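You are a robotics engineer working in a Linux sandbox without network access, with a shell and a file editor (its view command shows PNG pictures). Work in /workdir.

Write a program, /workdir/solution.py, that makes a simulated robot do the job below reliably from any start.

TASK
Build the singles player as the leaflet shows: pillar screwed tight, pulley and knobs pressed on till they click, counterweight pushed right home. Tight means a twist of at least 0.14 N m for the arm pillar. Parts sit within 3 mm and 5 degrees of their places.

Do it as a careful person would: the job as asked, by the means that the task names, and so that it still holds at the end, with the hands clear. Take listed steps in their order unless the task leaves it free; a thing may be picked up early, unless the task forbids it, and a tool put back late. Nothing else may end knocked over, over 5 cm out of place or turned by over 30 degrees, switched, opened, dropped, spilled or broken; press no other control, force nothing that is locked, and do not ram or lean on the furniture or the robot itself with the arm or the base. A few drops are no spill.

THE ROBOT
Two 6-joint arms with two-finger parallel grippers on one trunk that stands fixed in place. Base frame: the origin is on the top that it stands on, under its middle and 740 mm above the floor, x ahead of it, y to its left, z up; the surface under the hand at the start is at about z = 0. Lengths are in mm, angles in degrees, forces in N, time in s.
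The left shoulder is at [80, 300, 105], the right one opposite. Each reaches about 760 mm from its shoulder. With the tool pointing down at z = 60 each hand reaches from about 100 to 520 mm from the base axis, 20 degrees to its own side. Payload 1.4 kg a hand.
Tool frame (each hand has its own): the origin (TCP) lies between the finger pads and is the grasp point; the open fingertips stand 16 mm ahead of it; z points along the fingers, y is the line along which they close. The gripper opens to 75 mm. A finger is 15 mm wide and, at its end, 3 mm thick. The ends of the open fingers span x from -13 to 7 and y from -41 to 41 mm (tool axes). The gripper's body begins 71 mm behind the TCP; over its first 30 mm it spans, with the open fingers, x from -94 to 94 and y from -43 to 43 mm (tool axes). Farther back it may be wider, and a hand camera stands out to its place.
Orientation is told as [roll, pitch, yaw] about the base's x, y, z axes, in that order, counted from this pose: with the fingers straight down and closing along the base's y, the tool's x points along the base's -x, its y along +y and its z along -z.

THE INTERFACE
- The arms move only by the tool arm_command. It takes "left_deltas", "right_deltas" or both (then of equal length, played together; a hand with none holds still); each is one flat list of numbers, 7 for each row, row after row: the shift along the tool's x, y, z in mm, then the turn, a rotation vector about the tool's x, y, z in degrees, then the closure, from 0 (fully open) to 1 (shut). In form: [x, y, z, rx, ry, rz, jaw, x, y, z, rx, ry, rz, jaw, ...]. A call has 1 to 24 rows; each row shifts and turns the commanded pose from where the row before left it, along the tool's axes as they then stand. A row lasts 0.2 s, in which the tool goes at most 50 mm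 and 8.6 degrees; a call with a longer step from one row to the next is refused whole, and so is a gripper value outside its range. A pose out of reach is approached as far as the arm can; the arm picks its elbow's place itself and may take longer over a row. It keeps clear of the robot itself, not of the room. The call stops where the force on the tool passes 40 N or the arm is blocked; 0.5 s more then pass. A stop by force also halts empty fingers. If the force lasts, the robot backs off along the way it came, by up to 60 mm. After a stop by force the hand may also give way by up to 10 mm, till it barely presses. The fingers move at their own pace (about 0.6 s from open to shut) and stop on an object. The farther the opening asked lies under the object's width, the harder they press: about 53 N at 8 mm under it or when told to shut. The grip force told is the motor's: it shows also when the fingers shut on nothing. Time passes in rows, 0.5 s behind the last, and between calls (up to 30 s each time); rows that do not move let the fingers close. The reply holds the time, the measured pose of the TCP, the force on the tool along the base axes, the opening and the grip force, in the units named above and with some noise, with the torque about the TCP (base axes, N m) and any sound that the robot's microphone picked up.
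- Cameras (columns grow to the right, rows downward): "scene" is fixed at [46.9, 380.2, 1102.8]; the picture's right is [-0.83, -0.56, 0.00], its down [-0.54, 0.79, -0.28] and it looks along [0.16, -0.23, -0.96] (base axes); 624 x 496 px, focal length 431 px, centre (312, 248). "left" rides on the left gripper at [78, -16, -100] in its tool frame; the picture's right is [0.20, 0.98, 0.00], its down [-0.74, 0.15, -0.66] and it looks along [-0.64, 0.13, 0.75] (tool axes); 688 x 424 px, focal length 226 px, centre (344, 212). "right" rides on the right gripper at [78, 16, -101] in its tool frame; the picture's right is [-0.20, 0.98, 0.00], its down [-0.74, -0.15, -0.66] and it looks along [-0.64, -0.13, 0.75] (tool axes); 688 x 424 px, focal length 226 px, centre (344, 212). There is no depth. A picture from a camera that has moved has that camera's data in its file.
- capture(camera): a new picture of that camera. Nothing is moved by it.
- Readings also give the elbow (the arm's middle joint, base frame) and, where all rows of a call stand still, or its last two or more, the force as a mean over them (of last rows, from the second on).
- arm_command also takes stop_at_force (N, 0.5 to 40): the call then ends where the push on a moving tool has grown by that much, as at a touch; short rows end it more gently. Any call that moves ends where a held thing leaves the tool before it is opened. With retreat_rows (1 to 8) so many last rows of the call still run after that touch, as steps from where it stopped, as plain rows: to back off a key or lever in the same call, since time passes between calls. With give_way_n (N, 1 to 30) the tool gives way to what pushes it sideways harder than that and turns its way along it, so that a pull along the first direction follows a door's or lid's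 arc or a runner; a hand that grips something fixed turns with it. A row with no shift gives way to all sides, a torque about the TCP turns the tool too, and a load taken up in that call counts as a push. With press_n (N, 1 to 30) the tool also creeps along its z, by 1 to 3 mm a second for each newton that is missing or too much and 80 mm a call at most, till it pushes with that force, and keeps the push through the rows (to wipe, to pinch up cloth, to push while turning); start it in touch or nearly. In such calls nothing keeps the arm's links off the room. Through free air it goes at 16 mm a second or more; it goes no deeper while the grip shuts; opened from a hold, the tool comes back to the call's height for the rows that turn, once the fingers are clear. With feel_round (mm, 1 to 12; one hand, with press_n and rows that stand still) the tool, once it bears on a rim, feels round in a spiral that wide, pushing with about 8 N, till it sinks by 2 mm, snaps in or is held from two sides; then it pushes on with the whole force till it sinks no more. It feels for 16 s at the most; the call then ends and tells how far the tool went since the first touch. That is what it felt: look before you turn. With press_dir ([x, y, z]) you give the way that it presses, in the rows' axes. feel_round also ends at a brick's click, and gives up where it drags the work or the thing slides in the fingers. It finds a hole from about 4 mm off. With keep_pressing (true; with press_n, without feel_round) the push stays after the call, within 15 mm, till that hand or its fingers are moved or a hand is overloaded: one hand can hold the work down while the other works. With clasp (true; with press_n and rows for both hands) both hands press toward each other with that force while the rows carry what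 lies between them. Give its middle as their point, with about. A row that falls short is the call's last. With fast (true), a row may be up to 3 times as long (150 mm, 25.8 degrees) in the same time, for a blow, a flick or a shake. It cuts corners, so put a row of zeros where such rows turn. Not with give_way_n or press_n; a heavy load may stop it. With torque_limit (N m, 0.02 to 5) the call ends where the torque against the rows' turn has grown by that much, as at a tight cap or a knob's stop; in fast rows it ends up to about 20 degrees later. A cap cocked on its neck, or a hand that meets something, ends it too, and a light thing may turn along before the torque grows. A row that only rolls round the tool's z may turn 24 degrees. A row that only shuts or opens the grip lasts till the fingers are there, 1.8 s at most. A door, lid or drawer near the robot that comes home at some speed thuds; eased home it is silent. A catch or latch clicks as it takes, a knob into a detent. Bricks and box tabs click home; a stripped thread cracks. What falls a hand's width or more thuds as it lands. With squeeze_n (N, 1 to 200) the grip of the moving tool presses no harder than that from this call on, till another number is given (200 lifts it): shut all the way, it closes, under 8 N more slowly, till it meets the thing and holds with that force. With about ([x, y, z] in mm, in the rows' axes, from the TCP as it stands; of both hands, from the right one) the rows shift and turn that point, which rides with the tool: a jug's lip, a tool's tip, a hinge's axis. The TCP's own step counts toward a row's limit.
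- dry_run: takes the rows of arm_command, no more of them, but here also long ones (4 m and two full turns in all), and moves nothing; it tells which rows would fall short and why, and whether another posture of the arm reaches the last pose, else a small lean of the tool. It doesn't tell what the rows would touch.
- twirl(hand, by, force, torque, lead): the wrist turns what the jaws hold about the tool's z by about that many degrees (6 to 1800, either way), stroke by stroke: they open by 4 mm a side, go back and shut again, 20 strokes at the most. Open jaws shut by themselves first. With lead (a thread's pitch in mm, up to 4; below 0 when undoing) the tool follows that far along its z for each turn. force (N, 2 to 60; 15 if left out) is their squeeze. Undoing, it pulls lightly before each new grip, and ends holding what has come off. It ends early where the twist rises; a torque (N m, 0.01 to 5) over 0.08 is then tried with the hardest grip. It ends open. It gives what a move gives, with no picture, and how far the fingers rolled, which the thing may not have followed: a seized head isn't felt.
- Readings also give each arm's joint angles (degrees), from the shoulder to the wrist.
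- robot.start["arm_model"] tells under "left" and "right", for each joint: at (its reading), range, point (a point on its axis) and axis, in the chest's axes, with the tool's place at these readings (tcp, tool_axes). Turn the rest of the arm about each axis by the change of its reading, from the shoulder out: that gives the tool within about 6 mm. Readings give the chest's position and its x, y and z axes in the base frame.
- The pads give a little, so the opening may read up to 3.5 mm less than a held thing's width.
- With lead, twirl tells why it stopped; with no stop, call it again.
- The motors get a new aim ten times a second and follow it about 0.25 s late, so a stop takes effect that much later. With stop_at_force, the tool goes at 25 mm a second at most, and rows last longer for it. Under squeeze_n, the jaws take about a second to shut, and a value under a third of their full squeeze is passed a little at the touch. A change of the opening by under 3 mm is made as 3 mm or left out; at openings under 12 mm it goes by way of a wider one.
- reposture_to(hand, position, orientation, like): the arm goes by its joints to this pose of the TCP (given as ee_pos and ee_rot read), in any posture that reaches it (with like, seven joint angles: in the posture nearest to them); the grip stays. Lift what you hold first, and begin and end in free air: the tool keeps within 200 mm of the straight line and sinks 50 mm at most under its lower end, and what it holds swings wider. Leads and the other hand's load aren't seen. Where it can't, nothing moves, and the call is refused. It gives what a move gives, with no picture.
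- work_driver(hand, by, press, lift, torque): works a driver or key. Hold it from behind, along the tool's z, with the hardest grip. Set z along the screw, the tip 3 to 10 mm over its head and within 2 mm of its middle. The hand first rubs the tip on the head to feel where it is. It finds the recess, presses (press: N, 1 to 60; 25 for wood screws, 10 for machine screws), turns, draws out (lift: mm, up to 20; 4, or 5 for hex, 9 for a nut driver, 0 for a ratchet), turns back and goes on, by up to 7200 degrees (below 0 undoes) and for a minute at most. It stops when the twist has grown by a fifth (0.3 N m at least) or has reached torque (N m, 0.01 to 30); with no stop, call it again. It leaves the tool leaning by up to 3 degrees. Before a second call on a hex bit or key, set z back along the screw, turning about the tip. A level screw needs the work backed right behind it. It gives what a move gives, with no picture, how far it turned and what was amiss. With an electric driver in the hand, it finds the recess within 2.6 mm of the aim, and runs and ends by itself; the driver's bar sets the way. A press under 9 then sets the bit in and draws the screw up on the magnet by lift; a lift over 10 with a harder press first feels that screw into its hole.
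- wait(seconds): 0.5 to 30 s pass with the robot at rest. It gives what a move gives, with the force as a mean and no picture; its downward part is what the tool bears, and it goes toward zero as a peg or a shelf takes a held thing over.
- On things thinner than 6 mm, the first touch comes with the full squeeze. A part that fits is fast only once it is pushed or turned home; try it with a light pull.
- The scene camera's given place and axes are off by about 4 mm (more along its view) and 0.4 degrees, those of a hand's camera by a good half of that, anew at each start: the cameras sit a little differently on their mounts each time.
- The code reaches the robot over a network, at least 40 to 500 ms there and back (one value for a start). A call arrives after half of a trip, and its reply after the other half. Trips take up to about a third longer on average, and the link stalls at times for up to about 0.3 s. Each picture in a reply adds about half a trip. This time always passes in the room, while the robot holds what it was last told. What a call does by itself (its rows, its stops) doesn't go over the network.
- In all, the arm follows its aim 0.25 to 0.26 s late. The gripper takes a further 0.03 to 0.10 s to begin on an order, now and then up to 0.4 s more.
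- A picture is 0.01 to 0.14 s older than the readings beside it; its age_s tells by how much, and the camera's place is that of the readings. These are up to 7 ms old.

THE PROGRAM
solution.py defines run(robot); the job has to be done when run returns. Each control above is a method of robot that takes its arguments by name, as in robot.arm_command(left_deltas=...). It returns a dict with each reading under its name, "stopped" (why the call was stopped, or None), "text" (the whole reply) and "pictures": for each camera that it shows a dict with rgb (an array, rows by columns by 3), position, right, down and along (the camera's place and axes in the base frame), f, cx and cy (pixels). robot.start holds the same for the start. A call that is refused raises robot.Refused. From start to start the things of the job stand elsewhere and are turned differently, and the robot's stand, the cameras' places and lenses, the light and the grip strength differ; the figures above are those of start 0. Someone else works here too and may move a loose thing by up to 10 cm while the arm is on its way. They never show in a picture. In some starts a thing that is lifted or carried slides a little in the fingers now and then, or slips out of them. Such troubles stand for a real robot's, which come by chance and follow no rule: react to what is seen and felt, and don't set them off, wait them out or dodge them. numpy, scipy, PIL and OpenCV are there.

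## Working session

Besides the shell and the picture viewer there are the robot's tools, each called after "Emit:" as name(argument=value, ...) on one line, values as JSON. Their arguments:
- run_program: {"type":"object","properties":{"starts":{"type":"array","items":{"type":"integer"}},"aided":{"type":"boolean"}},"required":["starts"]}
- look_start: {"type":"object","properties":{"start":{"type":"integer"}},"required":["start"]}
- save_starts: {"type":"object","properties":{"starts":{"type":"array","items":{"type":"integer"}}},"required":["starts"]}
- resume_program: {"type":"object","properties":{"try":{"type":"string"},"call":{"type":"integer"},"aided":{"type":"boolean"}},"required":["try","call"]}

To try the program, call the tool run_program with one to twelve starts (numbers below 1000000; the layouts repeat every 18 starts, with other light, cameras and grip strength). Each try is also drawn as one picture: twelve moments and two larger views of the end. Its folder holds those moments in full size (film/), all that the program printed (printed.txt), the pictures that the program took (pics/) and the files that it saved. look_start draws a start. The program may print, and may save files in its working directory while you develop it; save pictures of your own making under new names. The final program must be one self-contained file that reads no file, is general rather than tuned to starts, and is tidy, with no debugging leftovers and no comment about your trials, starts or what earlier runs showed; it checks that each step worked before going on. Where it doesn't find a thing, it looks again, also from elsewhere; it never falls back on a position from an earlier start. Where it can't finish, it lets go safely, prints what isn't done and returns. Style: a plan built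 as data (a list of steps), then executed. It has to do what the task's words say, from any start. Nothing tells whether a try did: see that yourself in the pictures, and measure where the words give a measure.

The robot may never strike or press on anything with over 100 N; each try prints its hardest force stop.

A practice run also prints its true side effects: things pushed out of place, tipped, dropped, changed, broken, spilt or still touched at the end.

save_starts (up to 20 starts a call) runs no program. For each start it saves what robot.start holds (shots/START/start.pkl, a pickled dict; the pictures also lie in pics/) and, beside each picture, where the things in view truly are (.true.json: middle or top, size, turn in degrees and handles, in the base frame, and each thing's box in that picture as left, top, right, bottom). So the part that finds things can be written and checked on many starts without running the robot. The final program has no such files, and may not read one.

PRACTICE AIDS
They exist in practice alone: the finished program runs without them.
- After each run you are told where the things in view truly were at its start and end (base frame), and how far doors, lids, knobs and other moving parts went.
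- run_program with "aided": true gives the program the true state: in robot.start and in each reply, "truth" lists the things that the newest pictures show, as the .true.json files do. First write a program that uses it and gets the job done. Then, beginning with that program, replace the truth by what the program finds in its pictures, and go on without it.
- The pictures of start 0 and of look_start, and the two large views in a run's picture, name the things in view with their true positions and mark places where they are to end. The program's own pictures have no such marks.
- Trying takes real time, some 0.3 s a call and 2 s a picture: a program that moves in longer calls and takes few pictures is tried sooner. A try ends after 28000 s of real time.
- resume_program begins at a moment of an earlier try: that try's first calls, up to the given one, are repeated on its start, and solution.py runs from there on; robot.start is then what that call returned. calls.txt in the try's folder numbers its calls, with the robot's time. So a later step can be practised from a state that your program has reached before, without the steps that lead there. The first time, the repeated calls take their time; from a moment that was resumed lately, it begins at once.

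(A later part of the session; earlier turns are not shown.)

```bash
cd /workdir; cat src/g_plan.py
```

```text
# ---------------------------------------------------------------- planning grips and the way of a part to its seat

SLACK = 11.         # how much wider than a part the fingers stand as they come and go
SNUG = .55          # the share of that, and of the other clearances, that has to do in a tight spot
HOVER = 42.         # how far above its grip the hand stops to look at a part
STANDOFF = 11.5     # how far short of the first touch it stops to look at a seat
AFAR = (0, 90, 75, 90, 0)       # a posture, but for its azimuth, with the hand well away from the robot
STEEPEST = np.cos(np.radians(54))
COST = attrgetter('cost')


def bite(part, lean):
    """The tool's pose on a part, leaning so from its axis: as deep as what lies under the part allows."""
    low, high = part.band
    for height, depth in itertools.product((.5, .6, .7, .8), np.arange(5, 14.1, .5)):
        G = shift(z=low + (high - low) * (height if abs(lean) < 90 else 1 - height)) @ ry(lean + 180) @ shift(z=-depth)
        tips = move(G, FINGER)
        if ((abs(lean) > 60 or tips[:, 2].min() > low + 1.7) and (abs(lean) < 120 or tips[:, 2].max() < high - 1.7)
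                and (not 35 < abs(lean) < 145 or (-np.sign(lean) * tips[:, 0]).max() < part.width(0) / 2 - part.spare)):
            return G
    return None


def squared(part, X):
    """The pose of a round part, turned about its axis so that its y is level."""
    return X if part.folds or abs(X[2, 2]) > .9999 else X @ rz(heading(X[2, :2]))


@dataclass
class Hold:
    """One way for an arm to have a part at some pose."""
    arm: Arm
    pose: np.ndarray    # the part's
    grip: np.ndarray    # the tool's, in the part's frame
    width: float
    cost: float
    ease: float = 1.    # the share of the usual clearances that it has

    @property
    def tool(self):
        return self.pose @ self.grip

    @property
    def opening(self):
        return min(OPEN, self.width + SLACK * self.ease)


class Planner:
    """Finds the next carry for a step: to the seat if that can be done, else to where the part can be taken anew."""

    def __init__(self, cell, step, shunned=()):
        self.cell, self.step, self.part, self.shunned = cell, step, step.part, shunned
        self.obstacles = {arm: cell.obstacles(arm, self.part, parked=True) for arm in cell.arms}
        bites = ((lean, bite(self.part, lean)) for lean in np.arange(-172.5, 180.1, 7.5))
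        self.bites = {lean: G for lean, G in bites if G is not None}
        self.known = {}

    def fits(self, hold, way, reach):
        """Whether the hand is clear there, and can come along `way` from as far as `reach`."""
        arm, own, others = hold.arm, Obstacles(placed(self.part.solids, hold.pose)), self.obstacles[hold.arm]
        postures = []
        for back in (0, reach, reach / 2):
            q = arm.solve(shift(*way * back) @ hold.tool, 2.5 if back == 0 else 1.5)
            if q is None:
                return False
            hand, links = arm.body(q, hold.opening)
            for obstacles, movers, gap in ((others, hand[:2], 1), (own, hand, 2), (others, hand[2:], 5),
                                           (others, links[1:], 8), (Obstacles(links[:2]), hand, 3)):
                if obstacles.room(movers, gap * hold.ease, gap * hold.ease) < gap * hold.ease:
                    return False
            postures.append(q)
        there, above, between = postures
        stations = [arm.q, np.r_[arm.q[0], AFAR], np.r_[above[0], AFAR], raised(arm, above, 60)]
        return not any(arm.cramped(q) for q in postures) or arm.allows(
            [*(q for a, b in zip(stations, stations[1:]) for q in np.linspace(a, b, 5)[1:]), above, between, there], 3)

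    def awkwardness(self, arm, T):
        """What speaks against that pose of the tool: joints near their limits, a lean, an earlier failure there."""
        q = arm.solve(T, 2.5) if norm(T[:2, 3] - (60, 300 * arm.side)) < 680 else None
        if q is None:
            return np.inf
        return ((1, 1, 3, 1, 1, 1) @ np.exp(-np.minimum(q - LOW, HIGH - q) / 7) + 2 * abs(T[2, 1]) + 2 * (T[2, 0] + .15) ** 2
                + sum(3 for bad in self.shunned if norm(untwist(inv(bad) @ T)) < 25))

    def holds(self, poses, way=UP, reach=HOVER, leans=None, ease=1.):
        """The best hold of each kind on the part, for any of the poses (each comes with a cost)."""
        part, kinds = self.part, {}
        for (X, extra), side in itertools.product(poses, part.sides or np.arange(0, 360, 15)):
            for lean in leans or self.bites:
                grip = rz(side) @ self.bites[lean] @ shift(z=4 * (ease - 1))
                T = X @ grip
                if T[2, 2] > -STEEPEST or abs(T[2, 1]) > .6:
                    continue
                for arm in self.cell.arms:
                    cost = extra + self.awkwardness(arm, T)
                    if np.isfinite(cost):
                        kind = arm.name, lean, side if part.folds else None
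                        kinds.setdefault(kind, []).append(Hold(arm, X, grip, part.width(side), cost, ease))
        best = {kind: next((hold for hold in sorted(holds, key=COST) if self.fits(hold, way, reach)), None)
                for kind, holds in kinds.items()}
        return {kind: hold for kind, hold in best.items() if hold}

    def seatings(self):
        step, seat = self.step, self.cell.plinth @ self.step.seat
        poses = [(seat @ rz(360 * k / self.part.folds), 0) for k in range(self.part.folds)] or [(seat, 0)]
        for ease in (1, SNUG):
            holds = self.holds(poses, seat[:3, 2], step.travel + STANDOFF, ease=ease)
            if holds:
                return holds
        raise Trouble(f'no hand can get at the seat of the {self.part.name}')

    def strokes(self):
        """The holds, 10 degrees apart, of the longest clockwise stroke round the part in its seat."""
        seat, width, best = self.cell.plinth @ self.step.seat, self.part.width(0), (-1e9, [])
        for arm, lean in itertools.product(self.cell.arms, np.arange(-45, 46, 7.5)):
            holds = [Hold(arm, seat, rz(-side) @ self.bites[lean], width, 0) for side in range(0, 360, 10)]
            fitting = [arm.solve(hold.tool, 5) is not None and self.fits(hold, UP, 24) for hold in holds]
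            for first in np.flatnonzero(fitting):
                n = next(n for n in range(12) if n == 11 or not fitting[(first + n) % 36])
                stroke = (holds * 2)[first:first + n]
                swing = abs(np.diff([arm.solve(hold.tool) for hold in stroke], axis=0)).sum(0)
                best = max(best, (n - abs(lean) / 10 - swing[:5].sum() / 100, stroke), key=lambda pair: pair[0])
        if len(best[1]) < 3:
            raise Trouble(f'no hand has room to turn the {self.part.name}')
        return best[1]

    def pinch(self, X):
        """A hold over the tube with one finger behind the weight at X and one before the tone arm's pivot."""
        seat = self.cell.plinth @ self.step.seat
        front, back = -PIVOT_TO_WEIGHT - unmove(seat, X[:3, 3])[2], WEIGHT_LENGTH
        holds = []
        for arm, side, flip in itertools.product(self.cell.arms, range(0, 360, 10), (90, -90)):
            grip = rz(side) @ shift(21, 0, (front + back) / 2) @ ry(-90) @ rz(flip) @ shift(-1.7)
            hold = Hold(arm, X, grip, OPEN - SLACK, 0)
            if hold.tool[2, 2] < -.78:
                hold.cost = self.awkwardness(arm, hold.tool) + 8 * (1 + hold.tool[2, 2])
                holds += [hold] * bool(np.isfinite(hold.cost))
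        for hold in sorted(holds, key=COST):
            if self.fits(hold, UP, 30):
                return hold
        raise Trouble(f'no hand has room to push the {self.part.name} home')

    def takings(self, X):
        key = X.tobytes()
            self.known[key] = self.holds([(squared(self.part, X), 0)])

    def puttings(self, X):
        """Like takings; a round part may also be let go a little short of upright."""
        holds = dict(self.takings(X))
        if X[2, 2] > .99 and not self.part.folds:
            leans = [lean for lean in self.bites if 40 < abs(lean) < 70]
            poses = [(X @ rz(yaw) @ ry(tilt), 1 + tilt / 8) for yaw in range(0, 360, 45) for tilt in (8, 16)]
            poses = [(shift(z=self.part.lowest(X) - self.part.lowest(Y)) @ Y, cost) for Y, cost in poses]
            holds = {**self.holds(poses, leans=leans), **holds}
        return holds

    def rests(self, start, lying):
        """Free places to put the part down, the handiest first."""
        cell, part = self.cell, self.part
        feet = np.array([(60, 300), (60, -300)])
        near = [feet[np.argmin(norm(feet - X[:2, 3]))] for X in (start, cell.plinth @ self.step.seat)]
        spots = np.array(list(itertools.product(range(100, 460, 30), range(-600, 601, 30))), float)
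        spots = spots[abs(spots[:, 1] - cell.mat[1, 3]) < TABLE_END - 60]
        awkward = sum(np.square((norm(spots - foot) - 320) / 60) for foot in near) + norm(spots - start[:2, 3]) / 200
        things, used = Obstacles(cell.things(part)), []
        yaws = range(0, 360, 45) if lying or part.folds else (0,)
        for spot in spots[np.argsort(awkward)]:
            if len(used) < 10 and all(norm(spot - other) > 50 for other in used):
                poses = [cell.laid(part, rz(yaw) @ ry(90 * lying), spot) for yaw in yaws]
                poses = [X for X in poses if cell.lies_flat(part, X, 10) and things.room(placed(part.solids, X), 28) >= 28]
                used += [spot] * bool(poses)
                yield from poses

    @staticmethod
    def match(takings, puttings):
        kinds = [kind for kind in takings if kind in puttings]
        return min(((takings[k], puttings[k]) for k in kinds), key=lambda p: p[0].cost + p[1].cost, default=None)

    def next_carry(self, X):
        """The holds at which to take the part and to let it go, and whether that is in its seat."""
        seatings, takings = self.seatings(), self.takings(X) or self.holds([(squared(self.part, X), 0)], ease=SNUG)
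        if not takings:
            raise Astray(f'no hand can get at the {self.part.name}')
        direct = self.match(takings, seatings)
        if direct:
            return *direct, True
        sideways, good = self.step.how == 'squeeze', []
        for Y in self.rests(X, sideways):
            if self.match(self.takings(Y), seatings):
                good.append(self.puttings(Y) if X[2, 2] < .5 else self.takings(Y))
                carry = self.match(takings, good[-1])
                if carry:
                    return *carry, False
        fallback = None
        for Y in self.rests(X, X[2, 2] < .5):
            carry = self.match(takings, self.takings(Y))
            fallback = fallback or carry
            if carry and any(self.match(self.takings(Y), onward) for onward in good):
                return *carry, False
        if not fallback:
            raise Astray(f'there is no way to bring the {self.part.name} to its seat')
        return *fallback, False
```

```bash
cd /workdir; cat src/h_job.py
```

```text
# ---------------------------------------------------------------- taking parts and fitting them

THREAD = 1080.      # how far the pillar turns till it is down


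def lined_up(part, X, goal):
    """Of all the poses in which the part would look as at `goal`, the one nearest to X."""
    if part.two_faced and X[:3, 2] @ goal[:3, 2] < 0:
        goal = goal @ shift(z=2 * part.solids[0].middle[2]) @ rx(180)
    M = inv(goal) @ X
    yaw = heading((M[0, 0] + M[1, 1], M[1, 0] - M[0, 1]))
    return goal @ rz(np.round(yaw * part.folds / 360) * 360 / part.folds if part.folds else yaw)


def offset(part, X, goal):
    """How the part at X is shifted and turned from the goal, along the goal's axes."""
    return untwist(inv(goal) @ lined_up(part, goal, X))


class Builder(Finder):
    def __init__(self, robot):
        super().__init__(robot)
        self.taken = None       # the hold on the part in hand, as it was when the fingers shut
        self.held = None        # that hold as last seen
        self.fast = False       # whether the present step's part has clicked, is tight or is squeezed home
        self.last_at = None     # where that part was last
        self.shunned = []       # poses of the tool at which something went wrong

    # Looking closely

    def inspect(self, view, part, screens=()):
        """Measures how the part sits in the fingers."""
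        T, grip = self.held.arm.tool(view.q), self.taken.grip
        seen = fit([view], part.solids, T @ inv(grip), (2.5, 1, 2.5, .1, .1, .1), T, screens=screens, swell=.012)
        slid = fit([view], part.solids, seen.pose, (8, 1.5, 8, .1, .1, .1), T, screens=screens)
        if norm((slid.pose - seen.pose)[:3, 3]) > 2 and slid.support > seen.support - .03:
            seen = slid
        starts = [seen.pose, T @ inv(self.held.grip)]
        if seen.support < .6:
            starts += [T @ shift(z=slide) @ ry(swing) @ inv(grip) for slide in (0, 7) for swing in (-20, 0, 20)]
        for X in starts:
            swung = fit([view], part.solids, X, (6, 1.5, 6, 2, 8, 2), T, screens=screens, swell=.005)
            seen = swung if swung.support > seen.support + .05 else seen
        self.held = replace(self.held, grip=inv(seen.pose) @ T)
        return seen

    def sight_seat(self, view, step, screens):
        """The step's seat as this picture tells it."""
        model = PLINTH + placed(self.assembly(), inv(self.plinth))
        about = self.plinth @ shift(*step.seat[:3, 3])
        seen = fit([view], model, self.plinth, (5, 5, 4, 1, 1, 1.5), about, screens=screens)
        if seen.support < .52:
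            seen = max(seen, *(fit([view], model, shift(*way * 9) @ self.plinth, (6, 6, 4, 1, 1, 4), about, screens=screens)
                               for way in circle(1, 0, 6)), key=SUPPORT)
        if seen.support < .42:
            raise Adrift('the plinth is not where it was')
        if norm(move(seen.pose @ inv(self.plinth), about[:3, 3])[:2] - about[:2, 3]) > 3.5:
            self.plinth = levelled(seen.pose, PLINTH_TOP)
        return seen.pose @ step.seat

    def sight_both(self, step):
        """Sees the part in hand and its seat in one picture. Gives the tool's pose that would seat it, and the seat."""
        arm, part = self.held.arm, step.part
        view = self.look(arm)
        self.inspect(view, part, placed(PLINTH, self.plinth) + self.assembly())
        seat = self.sight_seat(view, step, placed(self.load(part), arm.tool()))
        return self.aim_for(part, seat), seat

    def check(self, step, arm):
        """Looks at the part on its post or in its socket. Gives its pose and its seat's."""
        part, view = step.part, self.look(arm)
        seat = self.sight_seat(view, step, placed(part.solids, self.loose[part]))
        screens = placed(PLINTH[:1] + placed(self.assembly(), inv(self.plinth)), seat @ inv(step.seat))
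        finds = []
        for short in np.arange(0, step.travel, 4):
            seen = fit([view], part.solids, seat @ shift(z=short), (.8, .8, 4, 1, 1, 3), seat @ shift(z=short),
                       screens=screens, swell=.01)
            finds.append(Find(self.rated([view], part, seen, screens), seen.pose))
        merit, X = max(finds, key=MERIT)
        if merit < .42:
            raise Astray(f'the {part.name} is not in its place')
        self.loose[part] = self.plinth @ step.seat @ inv(seat) @ X
        return X, seat

    # Taking and putting

    def load(self, part):
        return placed(part.solids, inv(self.held.grip))

    def aim_for(self, part, X):
        """The tool's pose that brings the held part to X, or to a pose as good."""
        arm, grip = self.held.arm, self.held.grip
        return lined_up(part, arm.tool() @ inv(grip), X) @ grip

    def reach(self, arm, T, load=()):
        q = arm.solve(T, .5)
        if q is None:
            raise Trouble(f'the {arm.name} arm cannot reach there')
        self.park(self.other(arm))
        self.travel(arm, q, load)

    def hover(self, hold, height=HOVER):
        """Brings the open hand over a hold."""
        hold.arm.jaw = hold.opening
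        self.reach(hold.arm, shift(z=height) @ hold.tool)

    def descend(self, arm, goal):
        """Lowers the open fingers round a part."""
        arm.glide(shift(z=12) @ goal, 12)
        arm.glide(goal, 5)
        if arm.tool()[2, 3] - goal[2, 3] > 4:
            raise Trouble('the fingers have come down on something')
        arm.settle(goal, 1.3)

    def withdraw(self, arm, height=HOVER):
        """Lifts the hand straight up, as far as it can."""
        for share in (1, .7, .4):
            path = arm.straight(shift(z=height * share) @ arm.tool(), step=12)
            if path:
                return arm.drive(path)

    def grasp(self, part, hold):
        arm = hold.arm
        self.descend(arm, hold.tool)
        miss = untwist(inv(hold.tool) @ arm.tool())
        arm.grip(0, squeeze_n=200)
        if not -5 < arm.width - hold.width < 2.5:
            raise Trouble(f'the {part.name} is not rightly between the fingers')
        self.taken = self.held = replace(hold, grip=hold.grip @ shift(miss[0], 0, miss[2]))
        del self.loose[part]

    def pick(self, part, hold):
        """Takes the part up, unless a close look shows that it lies otherwise than was planned for."""
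        arm = hold.arm
        self.hover(hold)
        self.study(self.look(arm), part)
        change = offset(part, self.loose[part], hold.pose)
        if norm(change[:3]) > 9 or norm(change[3:]) > 11:
            return False
        self.grasp(part, replace(hold, pose=hold.pose @ twist(change)))
        if not self.withdraw(arm):
            raise Trouble(f'the {part.name} did not come up')
        self.inspect(self.look(arm), part)
        return True

    def let_go(self, part, X):
        """Opens the fingers and draws the hand back, leaving the part at X."""
        arm, width = self.held.arm, self.held.width
        self.loose[part], self.taken, self.held = X, None, None
        arm.grip(width + SLACK)
        self.withdraw(arm)

    def put_down(self, part, hold):
        arm = hold.arm
        self.reach(arm, shift(z=HOVER) @ hold.tool, self.load(part))
        self.inspect(self.look(arm), part)
        goal = self.aim_for(part, hold.pose)
        arm.glide(shift(z=6) @ goal, 12)
        arm.settle(shift(z=6) @ goal, 1.5)
        arm.push(goal, -UP, 3, 3)
        arm.ease()
        X = arm.tool() @ inv(self.held.grip)
        self.let_go(part, self.laid(part, untilted(squared(part, X) if X[2, 2] < .7 else X), part.middle(X)))
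        self.study(self.look(arm), part)

    # Fitting

    def offer(self, step, aside):
        """Brings the part to just short of where it first touches. Gives the tool's goal and the way to it."""
        arm = self.held.arm
        goal, seat = self.sight_both(step)
        way, aside = -seat[:3, 2], shift(*seat[:3, :2] @ aside)
        arm.glide(shift(*-way * (step.travel + 8.5)) @ aside @ goal, 6)
        arm.creep(aside @ goal, way, step.travel + 4.5)
        return aside @ self.sight_both(step)[0], way

    def enter(self, step, goal, way):
        """Lets the part find its post or socket under a light push. Gives how far it stays short of its seat."""
        arm = self.held.arm
        free = arm.creep(goal, way, step.travel - 2.5)
        if step.how == 'squeeze':
            arm.push(shift(*-way * (step.stiff - 3)) @ goal, way, 3.5)
            arm.ease()
            return (self.sight_both(step)[0] - arm.tool())[:3, 3] @ way
        short = arm.push(goal, way, 4) if free else step.travel
        if short > (step.travel + step.stiff) / 2:
            arm.ease()
            arm.send([arm.aim] * 3, press_n=8, press_dir=(way @ arm.tool()[:3, :3]).tolist(), feel_round=9)
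            arm.recentre()
            short = arm.push(goal, way, 4)
        return short

    def press(self, step, goal, way):
        """Pushes the part home. Gives how far it stays short."""
        arm = self.held.arm
        short = arm.push(goal, way, 12 if step.how == 'slip' else 30, 9 if step.how == 'click' else 2)
        self.fast = arm.snapped
        return short

    def insert(self, step):
        """Sets the part in hand, which is near its seat, on its post or into its socket and lets it go."""
        arm, part = self.held.arm, step.part
        for aside in ((0, 0), (0, 0), (0, 1.5), (0, -1.5), (1.5, 0), (-1.5, 0)):
            goal, way = self.offer(step, aside)
            short = self.enter(step, goal, way)
            entered = short < (step.travel + step.stiff) / 2
            if entered and (step.how in ('press', 'click') or step.how == 'slip' and short > 1.5):
                short = self.press(step, goal, way)
                entered = short < (4 if step.how == 'slip' else step.travel - 4)
            arm.ease()
            if entered:
                return self.let_go(part, self.plinth @ step.seat @ shift(z=max(short, 0)))
            arm.glide(shift(*-way * (step.travel + 8 - short)) @ arm.tool(), 4, 0 * way)
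        raise Trouble(f'the {part.name} does not go on')

    def reseat(self, step):
        """Takes hold of a part that is not quite in its seat, and pushes it home or sets it on anew."""
        part, hold = step.part, self.seating(step)
        self.hover(hold, step.travel + STANDOFF)
        X, seat = self.check(step, hold.arm)
        self.grasp(part, replace(hold, pose=lined_up(part, hold.pose, X)))
        hold.arm.heard = ''
        short = self.press(step, self.aim_for(part, seat), -seat[:3, 2])
        self.fast = self.fast or short < 1      # a part that is down and yields no more has clicked before
        hold.arm.ease()
        if step.how == 'slip' and short > 2:
            self.withdraw(hold.arm, step.travel + 8 - short)
            return self.insert(step)
        self.let_go(part, self.plinth @ step.seat @ shift(z=max(short, 0)))

    def stroke(self, hold, seat, span, squeeze, torque, pace):
        """Grips the pillar and turns it by the span, or till the twist rises by that torque. Gives how far it got."""
        arm = hold.arm
        arc = [arm.solve(seat @ rz(-angle) @ hold.grip, .3) for angle in np.linspace(0, span, int(span / pace) + 1)]
        if any(q is None for q in arc):
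            raise Trouble(f'the {arm.name} arm cannot turn there')
        arm.settle(seat @ hold.grip, 1.5)
        arm.grip(0, squeeze_n=squeeze)
        if abs(arm.width - hold.width + 1) > 4:
            raise Trouble('the pillar is not between the fingers')
        stopped = not arm.drive(arc[1:], arm.strain_for(-3 * UP), torque_limit=torque)
        back = np.argmin(norm(np.array(arc) - arm.q))
        arm.ease()
        arm.grip(hold.width + 8, squeeze_n=200)
        arm.drive(arc[back::-1][::int(8 / pace)] + arc[:1])
        return back * span / (len(arc) - 1), stopped

    def screw(self, step):
        """Runs the pillar down with a light grip, tightens it with a firm one, and tries whether it is tight."""
        stroke = Planner(self, step).strokes()
        hold, span, turned, self.fast = stroke[0], 10 * (len(stroke) - 1), 0, False
        self.hover(hold, 24)
        seat = shift(z=3) @ self.check(step, hold.arm)[1]
        self.descend(hold.arm, seat @ hold.grip)
        while not self.fast and turned < 2 * THREAD:
            angle, stopped = self.stroke(hold, seat, span, 15, .1, 8)
            turned += max(angle, 30)
            if stopped or turned > THREAD + 60:
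                turned += self.stroke(hold, seat, min(span, 45), 200, .3, 2.5)[0]
                angle, stopped = self.stroke(hold, seat, min(span, 25), 200, .17, 2.5)
                self.fast = stopped and angle < 15
        hold.arm.grip(hold.width + SLACK)
        self.withdraw(hold.arm)

    def squeeze(self, step):
        """Pushes the weight home between the fingers, the other one bearing on the tone arm's pivot."""
        part = step.part
        hold = Planner(self, step, self.shunned).pinch(self.loose[part])
        arm, planned = hold.arm, offset(part, hold.pose, self.plinth @ step.seat)[2]
        self.hover(hold, 30)
        X, seat = self.check(step, arm)
        short, home = offset(part, X, seat)[2], PIVOT_TO_WEIGHT + WEIGHT_LENGTH

        def astride(gap):
            return seat @ shift(z=(gap + planned) / 2) @ hold.grip

        self.descend(arm, astride(short))
        for gap in np.linspace(short, 0, 5)[1:]:
            arm.jaw = home + gap - 2
            arm.glide(astride(gap), 3, np.zeros(3))
        arm.grip(0, squeeze_n=45)
        self.fast = abs(arm.width - home + 1.5) < 2.5
        arm.grip(home + SLACK, squeeze_n=200)
        self.withdraw(arm)

    # The course of a step

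    def seating(self, step):
        return min(Planner(self, step, self.shunned).seatings().values(), key=COST)

    def on_post(self, step, X):
        miss = offset(step.part, X, self.plinth @ step.seat)
        return norm(miss[:2]) < 5 and -4 < miss[2] < step.travel + 1

    def bring(self, step):
        """Carries the part to its seat, or to where it can be taken in a way that suits the seat."""
        part = step.part
        take, put, final = Planner(self, step, self.shunned).next_carry(self.loose[part])
        if not self.pick(part, take):
            return
        self.fast, take.arm.heard = False, ''
        if final:
            self.reach(put.arm, put.pose @ shift(z=step.travel + STANDOFF) @ put.grip, self.load(part))
            self.insert(step)
        else:
            self.put_down(part, put)

    def finish(self, step):
        """Checks the part in its seat and does what it still needs. Tells whether it needed nothing."""
        part, place = step.part, step.part.middle(self.plinth @ step.seat)
        arm = min(self.arms, key=lambda arm: norm(arm.tool()[:3, 3] - place))
        if norm(arm.tool()[:3, 3] - place) > 110:
            hold = self.seating(step)
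            arm = hold.arm
            self.hover(hold, max(HOVER, step.travel + STANDOFF))
        miss = offset(part, *self.check(step, arm))
        if abs(miss[5]) < 3.5 and (miss[2] < 3 if self.fast else miss[2] < 2 and step.how in ('slip', 'press')):
            return True
        {'screw': self.screw, 'squeeze': self.squeeze}.get(step.how, self.reseat)(step)
        return False

    def recover(self, step, trouble):
        """Gets the hands free again after trouble; a part that is still held goes back to where it was."""
        part = step.part
        arm = max(self.arms, key=lambda arm: abs(arm.q - PARKED).max())
        if isinstance(trouble, Astray):
            self.loose.pop(part, None)
        else:
            self.shunned.append(arm.tool())
        if self.held and abs(arm.width - self.held.width) > 7:
            self.last_at, self.taken, self.held = arm.tool()[:3, 3], None, None
            if norm(self.last_at - (self.plinth @ step.seat)[:3, 3]) < 70:
                self.loose[part] = self.plinth @ step.seat
        if not self.held:
            arm.grip(max(arm.width + SLACK * SNUG, arm.jaw), squeeze_n=200)
        if arm.tool()[2, 3] < 140:
            self.withdraw(arm)
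        if isinstance(trouble, Adrift):
            self.refind_plinth()
        if self.held:
            self.put_down(part, self.taken)

    def advance(self, step):
        """Does the next thing that the step needs. Tells whether the step is done."""
        part = step.part
        if part not in self.loose:
            self.seek([part], self.last_at)
        if part not in self.loose:
            unbuilt, self.loose = PARTS[len(self.built):], {}
            self.seek(unbuilt)
        if part not in self.loose:
            raise Astray(f'the {part.name} is nowhere to be seen')
        self.last_at = part.middle(self.loose[part])
        if self.on_post(step, self.loose[part]):
            return self.finish(step)
        self.bring(step)
        return False

    def carry_out(self, step):
        """Works at a step till it is done; it gives up after too much trouble, or the same trouble too often."""
        troubles, pending, self.fast, self.shunned, self.last_at = [], None, False, [], None
        for _ in range(24):
            try:
                if pending:
                    self.recover(step, pending)
                    if troubles.count(str(pending)) > 3:
                        break
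                pending = None
                if self.advance(step):
                    del self.loose[step.part]
                    self.built.append(step)
                    return
            except Trouble as trouble:
                troubles, pending = [*troubles, str(trouble)], trouble
        raise Trouble(troubles[-1] if troubles else f'the {step.part.name} does not seat')

    def prepare(self):
        self.get_bearings()
        self.calibrate()
        self.seek(PARTS, known=self.views)

    def clear_hands(self):
        """Sets down what may still be held, and draws both arms back."""
        if self.held:
            arm = self.held.arm
            with suppress(Trouble):
                arm.push(shift(z=-arm.tool()[2, 3]) @ arm.tool(), -UP, 3)
            arm.grip(self.held.opening)
            self.withdraw(arm)
        for arm in self.arms:
            with suppress(Trouble):
                self.park(arm)


def run(robot):
    builder = Builder(robot)
    try:
        builder.prepare()
        for step in PLAN:
            builder.carry_out(step)
    except (Trouble, robot.Refused) as trouble:
        left = ', '.join(step.part.name for step in PLAN if step not in builder.built)
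        print(f'Stopped, as {trouble}. Not fitted: {left}.')
    if builder.leaflet is not None:
        builder.clear_hands()
```

```bash
cd /workdir; cat dev/hook.py dev/log.py dev/ed.py dev/why.py dev/pv.py dev/s9.py dev/opt.py
```

```text
# ======== development hook
import pickle as _pk, time as _time
np.set_printoptions(suppress=True, precision=2, linewidth=200)
_LOG = []
def say(*a, end='\n', **k):
    t = ' '.join(map(str, a)) + end; _LOG.append(t)
    if ECHO: print(t, end='')
    else: open('log.txt', 'a').write(t)
ECHO = not __import__('os').path.exists('solution.py') or __name__ in ('solution', 'solh', '__main__')
class Spy:
    def __init__(s, robot):
        s.r = robot; s.start = robot.start; s.Refused = robot.Refused; s.log = []; s.cks = {}; s.n0 = 0; s.truth = {}; s.last = robot.start; s.t0 = _time.time()
        s.note(robot.start)
    @property
    def n(s): return s.n0 + len(s.log)
    def checkpoint(s, c):
        arms = [{k: copy.deepcopy(v) for k, v in a.__dict__.items() if k not in ("robot", "camera_body", "camera")} | dict(blues=[np.median(np.vstack(a.camera.blues), axis=0)[None]] * 12) for a in c.arms]
        s.cks[s.n] = dict(arms=arms, mat=c.mat, plinth=c.plinth, leaflet=c.leaflet, loose={p.name: X for p, X in c.loose.items()}, built=len(c.built), truth=copy.deepcopy(s.truth))
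        say(f'== checkpoint {s.n}: built {len(c.built)}')
    def restore(s, folder, n, cls):
        ck = _pk.load(open(folder + '/data.pkl', 'rb'))['cks'][n]; s.n0 = n
        c = cls.__new__(cls); st = s.start; s.start = _pk.load(open('/workdir/shots/0/start.pkl', 'rb')); c.__init__(s); s.start = st
        for a, d in zip(c.arms, ck['arms']): a.__dict__.update(d); a.camera.blues = d.get('blues', a.camera.blues)
        c.mat, c.plinth, c.leaflet, c.built = ck['mat'], ck['plinth'], ck['leaflet'], PLAN[:ck['built']]
        c.loose = {p: ck['loose'][p.name] for p in PARTS if p.name in ck['loose']}; s.truth = ck['truth']
        if 't' not in s.last: s.last = dict(t=0)
        return c
    def note(s, r):
        for t in r.get('truth') or []: s.truth[t['name']] = t
    def __getattr__(s, name):
        def call(**k):
            r = getattr(s.r, name)(**k); s.note(r)
            if 't' in r: s.last = r
            s.log.append((name, k, {a: b for a, b in r.items() if a != 'pictures'}, {c: {a: b for a, b in p.items() if a != 'rgb'} for c, p in r.get('pictures', {}).items()}))
            extra = [l for l in r['text'].split('\n') if not re.match(r'(t:|left_|right_|chest|left joints|right joints|stops so far)', l)]
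            if r['stopped']: extra.append('STOPPED ' + r['stopped'][:90])
            if extra and name not in ('capture', 'dry_run'): say(f'   [{s.n}]', name, *[f'{a}={b}' for a, b in k.items() if 'deltas' not in a and a != 'press_dir'], ':', ' | '.join(extra))
            return r
        return call
    def save(s, **more):
        _pk.dump(dict(log=s.log, cks=s.cks, n0=s.n0, start={a: b for a, b in s.start.items() if a != 'pictures'}, **more), open('data.pkl', 'wb'))
        print('calls', len(s.log), 'pictures', sum(l[0] == 'capture' for l in s.log), 'wall', round(_time.time() - s.t0), 'cpu', round(_time.process_time()), 'sim', s.last['t'])
def true_pose(part, t, cell):
    c = np.array(t['centre'], float); R = rz(t['yaw'])
    if t['tilt'] > 60: R = R @ (rx(-90) if part is WEIGHT else ry(-90))
    elif t['tilt'] > 3:
        g = np.array([cell.on_mat(c + d) - cell.on_mat(c - d) for d in np.eye(3)[:2]]); R = rz(heading(g)) @ ry(-t['tilt'])
    P = dots_of(part.solids)
    return shift(*c) @ R @ shift(*-(P.min(0) + P.max(0)) / 2)
def true_fix(c, T):
    t = T['walnut plinth']; c.plinth = shift(*t['centre'][:2], PLINTH_TOP) @ rz(t['yaw'])
    t = T['counterweight']; t = T.get('blue work mat', dict(centre=[t['centre'][0], t['centre'][1] + 275])); c.mat = shift(*t['centre'][:2], MAT_TOP)
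    t = T.get('singles player leaflet', dict(centre=[t['centre'][0] + 280, t['centre'][1]], yaw=-90)); c.leaflet = shift(*t['centre'][:2]) @ rz(t['yaw'] + 90) @ shift(-96)
class Replay:
    """Gives back the replies of an earlier try."""
    class Refused(Exception): pass
    def __init__(s, folder, n=0):
        import glob
        d = _pk.load(open(folder + '/data.pkl', 'rb')); s.log = d['log']; s.i = n - d['n0']; s.folder = folder
        files = sorted(glob.glob(folder + '/pics/*.png'), key=lambda f: int(f.split('/')[-1].split('_')[0]))
        s.start = dict(d['start'], pictures={})
        for f in files:
            if f.split('/')[-1].startswith('000_'):
                import json; s.start['pictures'][f.split('_')[-1][:-4]] = dict({k: np.array(v) for k, v in json.load(open(f[:-3] + 'json')).items()}, rgb=cv2.imread(f)[..., ::-1].copy())
        shots = [i for i, l in enumerate(s.log) if l[0] == 'capture']
        s.files = dict(zip(shots, files[len(files) - len(shots):]))
    def __getattr__(s, name):
        def call(**k):
            if s.i >= len(s.log): raise SystemExit('end of log')
            n, _, r, pics = s.log[s.i]
            if n != name: raise SystemExit(f'diverged at {s.i}: {name} for {n}')
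            r = dict(r, pictures={c: dict(p, rgb=cv2.imread(s.files[s.i])[..., ::-1].copy()) for c, p in pics.items()}); s.i += 1
            return r
        return call


def _r(x, n=1): return np.round(np.asarray(x, float), n) + 0
def _true(c, part, extra=False):
    T = c.robot.truth; t = T.get(part.name)
    if not t or 'walnut plinth' not in T: return ''
    p = T['walnut plinth']; P = shift(*p['centre'][:2], PLINTH_TOP) @ rz(p['yaw'])
    seat = P @ _SEATS[part.name]; D = dots_of(part.solids)
    rel = np.array(t['centre']) - move(seat, (D.min(0) + D.max(0)) / 2)
    return f" TRUE {t['centre'] if norm(rel) > 70 else 'rel' + str(_r(rel @ seat[:3, :3]))} yaw {t['yaw']} tilt {t['tilt']}" + (f" plinth {p['centre'][:2]} {p['yaw']}" if extra else '')
_SEATS = {s.part.name: s.seat for s in PLAN}
def _line(c, what, *a): say(f'[{c.robot.n} t{c.robot.last["t"]:.0f}] {what}', *a)
def _wrap(cls, name):
    def deco(after):
        f = getattr(cls, name)
        def g(self, *a, **k):
            r = f(self, *a, **k); after(self, r, *a, **k); return r
        setattr(cls, name, g)
    return deco
_M = []; _T = []
_fit = fit
_F = []
def fit(*a, **k):
    r = _fit(*a, **k); _F.append(r); del _F[:-12]; return r
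@_wrap(Finder, 'rated')
def _(c, r, views, part, seen, screens): _M.append((r, seen.support))
_study0 = Finder.study
def _study(c, view, part):
    X = c.loose[part]; _M.clear()
    try: _study0(c, view, part)
    finally: _line(c, 'study', part.name.split()[-1], 'merit', _r(max(_M), 2), 'change', _r(offset(part, c.loose[part], X)) if part in c.loose else 'GONE', 'at', _r(part.middle(c.loose.get(part, X)), 0), round(angle_between(c.loose.get(part, X)[:3, 2], UP)), _true(c, part))
Finder.study = _study
@_wrap(Finder, 'find')
def _(c, r, part, views, chart): _line(c, 'find', part.name, len(views), _r(r.merit, 2), *([_r(part.middle(r.pose), 0), round(angle_between(r.pose[:3, 2], UP))] if r.merit else []), _true(c, part))
@_wrap(Builder, 'inspect')
def _(c, r, view, part, screens=()):
    T = c.held.arm.tool(view.q); _line(c, '  held', 'sup', _r(r.support, 2), r.count, 'slid', _r(untwist(inv(T) @ r.pose @ c.taken.grip)), _true(c, part) if screens else '')
_seat0 = Builder.sight_seat
def _seat(c, view, step, screens):
    P = c.plinth; _F.clear(); r = None
    try: r = _seat0(c, view, step, screens); return r
    finally: _line(c, '  seat', 'sup', _r([f.support for f in _F], 2), _r(untwist(inv(P @ step.seat) @ r)) if r is not None else 'GONE')
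Builder.sight_seat = _seat
_check0 = Builder.check
def _check(c, step, arm):
    _M.clear(); r = None
    try: r = _check0(c, step, arm); return r
    finally: _line(c, 'check', step.part.name.split()[-1], 'merit', _r(max(_M or [0]), 2), _r(offset(step.part, *r)) if r else 'GONE', 'fast', c.fast, _true(c, step.part, True))
Builder.check = _check
@_wrap(Builder, 'grasp')
def _(c, r, part, hold): _line(c, 'grasp', hold.arm.name, 'lean', round(angle_between(-hold.tool[:3, 2], UP)), 'width', _r(hold.arm.width - hold.width), 'miss', _r(untwist(inv(hold.tool) @ hold.arm.tool())))
@_wrap(Arm, 'push')
def _(a, r, goal, way, most, beyond=1.5): say(f'    [{a.robot.n}] push', most, 'short', _r(r), 'miss', _r(untwist(inv(goal) @ a.tool())), 'f', _r(a.force, 0), 'SNAP' * a.snapped)
@_wrap(Arm, 'creep')
def _(a, r, goal, way, until):
    m = (a.tool() - goal)[:3, 3]; s = -m @ way; say(f'    [{a.robot.n}] creep', until, r, 'short', _r(s), 'lateral', _r((m + s * way) @ goal[:3, :3]), 'rot', _r(untwist(inv(goal) @ a.tool())[3:]))
@_wrap(Builder, 'enter')
def _(c, r, step, goal, way): _line(c, 'enter', _r(r), 'of', step.travel)
@_wrap(Builder, 'stroke')
def _(c, r, hold, seat, span, squeeze, torque, pace): _line(c, 'stroke', span, squeeze, torque, '->', r[0], r[1], *([c.look(hold.arm) and _true(c, PILLAR, True)] if LOOKS and squeeze > 50 else []))
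@_wrap(Builder, 'squeeze')
def _(c, r, step): _line(c, 'squeezed', c.fast)
@_wrap(Arm, 'grip')
def _(a, r, width, **k):
    if k.get('squeeze_n') == 45: say('    width', a.width)
@_wrap(Planner, 'next_carry')
def _(p, r, X): _line(p.cell, 'plan', p.part.name, r[0].arm.name, 'final' if r[2] else 'to ' + str(_r(r[1].pose[:3, 3], 0)), 'cost', _r([r[0].cost, r[1].cost]), 'q', _r(r[0].arm.solve(r[0].tool), 0), _r(r[0].arm.solve(r[1].tool), 0))
_recover0 = Builder.recover
def _recover(c, step, trouble):
    _line(c, 'TROUBLE', step.part.name, trouble); _T.append(1); len(_T) < 7 and print('T', c.robot.n, step.part.name.split()[-1], trouble); return _recover0(c, step, trouble)
Builder.recover = _recover
_carry0 = Builder.carry_out
def _carry(c, step):
    c.robot.checkpoint(c); return _carry0(c, step)
Builder.carry_out = _carry
_prepare0 = Builder.prepare
def _prepare(c):
    if RESUME:
        d = c.robot.restore(*RESUME, Builder); c.__dict__.update(d.__dict__); PLAN[:] = PLAN[len(c.built):]; return
    _prepare0(c); T = c.robot.truth
    if 'walnut plinth' in T:
        p = T['walnut plinth']; G = c.plinth @ inv(shift(*p['centre'][:2], PLINTH_TOP) @ rz(p['yaw']))
        say('gauge', untwist(inv(c.plinth) @ G @ c.plinth), *[_r(a.errors) for a in c.arms])
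    if STEPS: PLAN[:] = [PLAN[i] for i in STEPS]
Builder.prepare = _prepare
STEPS = RESUME = None
LOOKS = True
_run = run
def run(robot):
    spy = Spy(robot)
    try: _run(spy)
    finally:
        if not isinstance(robot, Replay): spy.save()
def sub(f,a,b):
    s=open(f).read()
    assert s.count(a)==1,(f,a,s.count(a))
    open(f,'w').write(s.replace(a,b))
A,B,C,D,E,F,G,H=['/workdir/src/'+n+'.py' for n in 'a_geom b_kit c_sight d_arm e_cell f_find g_plan h_job'.split()]
L='/workdir/dev/log.py'
from pv import *
def cell(run,n=None):
    f='/workdir/runs/'+run;d=_pk_load(f) if 0 else __import__('pickle').load(open(f+'/data.pkl','rb'))
    class F:
        start=__import__('pickle').load(open('/workdir/shots/0/start.pkl','rb'))
        class Refused(Exception): pass
        def dry_run(**k): raise F.Refused
    spy=Spy(F);c=spy.restore(f,n or max(d['cks']),Builder);return c,d
if __name__=='__main__':
  for run in sys.argv[1:]:
    c,d=cell(run);st=PLAN[len(c.built)];P=Planner(c,st);X=c.loose[st.part]
    print(run,st.part.name,'seatings',len(P.seatings()),'takings',len(P.takings(X)),X[:3,3],angle_between(X[:3,2],UP),'dry runs',sum(l[0]=='dry_run' for l in d['log']))
import sys;sys.path.insert(0,'/workdir/dev')
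from solh import *
def views_of(folder):
    """{call: view with the calibrated pose}, truth after each call"""
    f='/workdir/runs/'+folder;R=Replay(f,_pk_load(f)['n0']);d=_pk_load(f)
    class F: start=__import__('pickle').load(open('/workdir/shots/0/start.pkl','rb'));Refused=Exception
    spy=Spy(F);c=spy.restore(f,min(d['cks']),Cell);T=dict(spy.truth);out={}
    for i,(n,k,r,p) in enumerate(d['log']):
        for t in r.get('truth') or []: T[t['name']]=t
        if 't' in r:
            for a in c.arms: a.take(r)
        if n=='capture' and k['camera']!='scene':
            arm=c.arms[k['camera']=='right'];out[i+1+d['n0']]=(arm,arm.q,arm.width,R.files[i],p[k['camera']],dict(T),c.other(arm).q)
    def get(n):
        arm,q,w,file,p,T,q2=out[n];rgb=cv2.imread(file)[...,::-1].copy();v=View(dict(p,rgb=rgb),arm.camera.colour_names(rgb));v.arm,v.q,v.width,v.truth=arm,q,w,T;v.beside=sum(c.other(arm).body(q2),[]);arm.aim_view(v);return v
    return c,get,out,d
def _pk_load(f): return __import__('pickle').load(open(f+'/data.pkl','rb'))
def tile(v,solids,centre,half=45,sc=5,draw=True):
    u=v.pixels(centre[None])[0].round().astype(int);o=u-half
    im=cv2.resize(np.pad(v.rgb[...,::-1],((200,200),(200,200),(0,0)))[o[1]+200:o[1]+200+2*half,o[0]+200:o[0]+200+2*half],None,fx=sc,fy=sc,interpolation=cv2.INTER_CUBIC)
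    if draw:
        P=np.vstack([s.edges(v.eye)[0] for s in solids]);P=P[v.sees(P,(),solids)]
        for x,y in (v.pixels(P)-o+.5)*sc-.5: cv2.circle(im,(int(round(x)),int(round(y))),1,(0,255,0),-1)
    return im
def sheet(ims,n=4):
    h=max(i.shape[0] for i in ims);w=max(i.shape[1] for i in ims)
    ims=[np.pad(i,((0,h-i.shape[0]),(0,w-i.shape[1]),(0,0))) for i in ims];ims+=[0*ims[0]]*(-len(ims)%n)
    cv2.imwrite('/workdir/dev/v.png',np.vstack([np.hstack(ims[i:i+n]) for i in range(0,len(ims),n)]))
def seat_of(v,c,part):
    f=fit([v],PLINTH,c.plinth,(5,5,4,1,1,1.5));return f.pose@PLAN[PARTS.index(part)].seat
from s6 import *
def world(s):
    c=Builder(Fake(s));T=truth(s);true_fix(c,T)
    for p in PARTS:
        if p.name in T:
            X=true_pose(p,T[p.name],c);c.loose[p]=X if 3<T[p.name]['tilt']<60 or p is WEIGHT else c.laid(p,X,p.middle(X))
    return c
def lean(h): T=h.tool;return int(round(np.degrees(np.arcsin(T[2,0]))))
if __name__=='__main__':
  for s in map(int,sys.argv[1:]):
    c=world(s);out=[];t=time.time()
    for st in PLAN:
        o=st.part.name.split()[-1][:5]+':'
        if st.part in c.loose:
          for n in range(4):
            try: a,b,fin=Planner(c,st).next_carry(c.loose[st.part])
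            except Trouble as e: o+='!!'+str(e);break
            o+=f'{a.arm.name[0].upper()}{lean(a)}/{lean(b)}'+('' if fin else f'@{b.pose[0,3]:.0f},{b.pose[1,3]:.0f}>')
            if fin:break
            X=b.pose;c.loose[st.part]=c.laid(st.part,untilted(squared(st.part,X) if X[2,2]<.7 else X),st.part.middle(X))
          try:
            if st.how=='squeeze': h=Planner(c,st).pinch(c.plinth@st.seat@shift(z=19));o+=f'+{h.arm.name[0]}{lean(h)}'
            if st.how=='screw': h=Planner(c,st).strokes();o+=f'+{h[0].arm.name[0]}{lean(h[0])}x{len(h)}'
          except Trouble as e: o+='!!'+str(e)
          del c.loose[st.part]
        c.built.append(st);out.append(o)
    print(s,*out,round(time.time()-t))
STEPS = [6,7,8,9,10,11]
```

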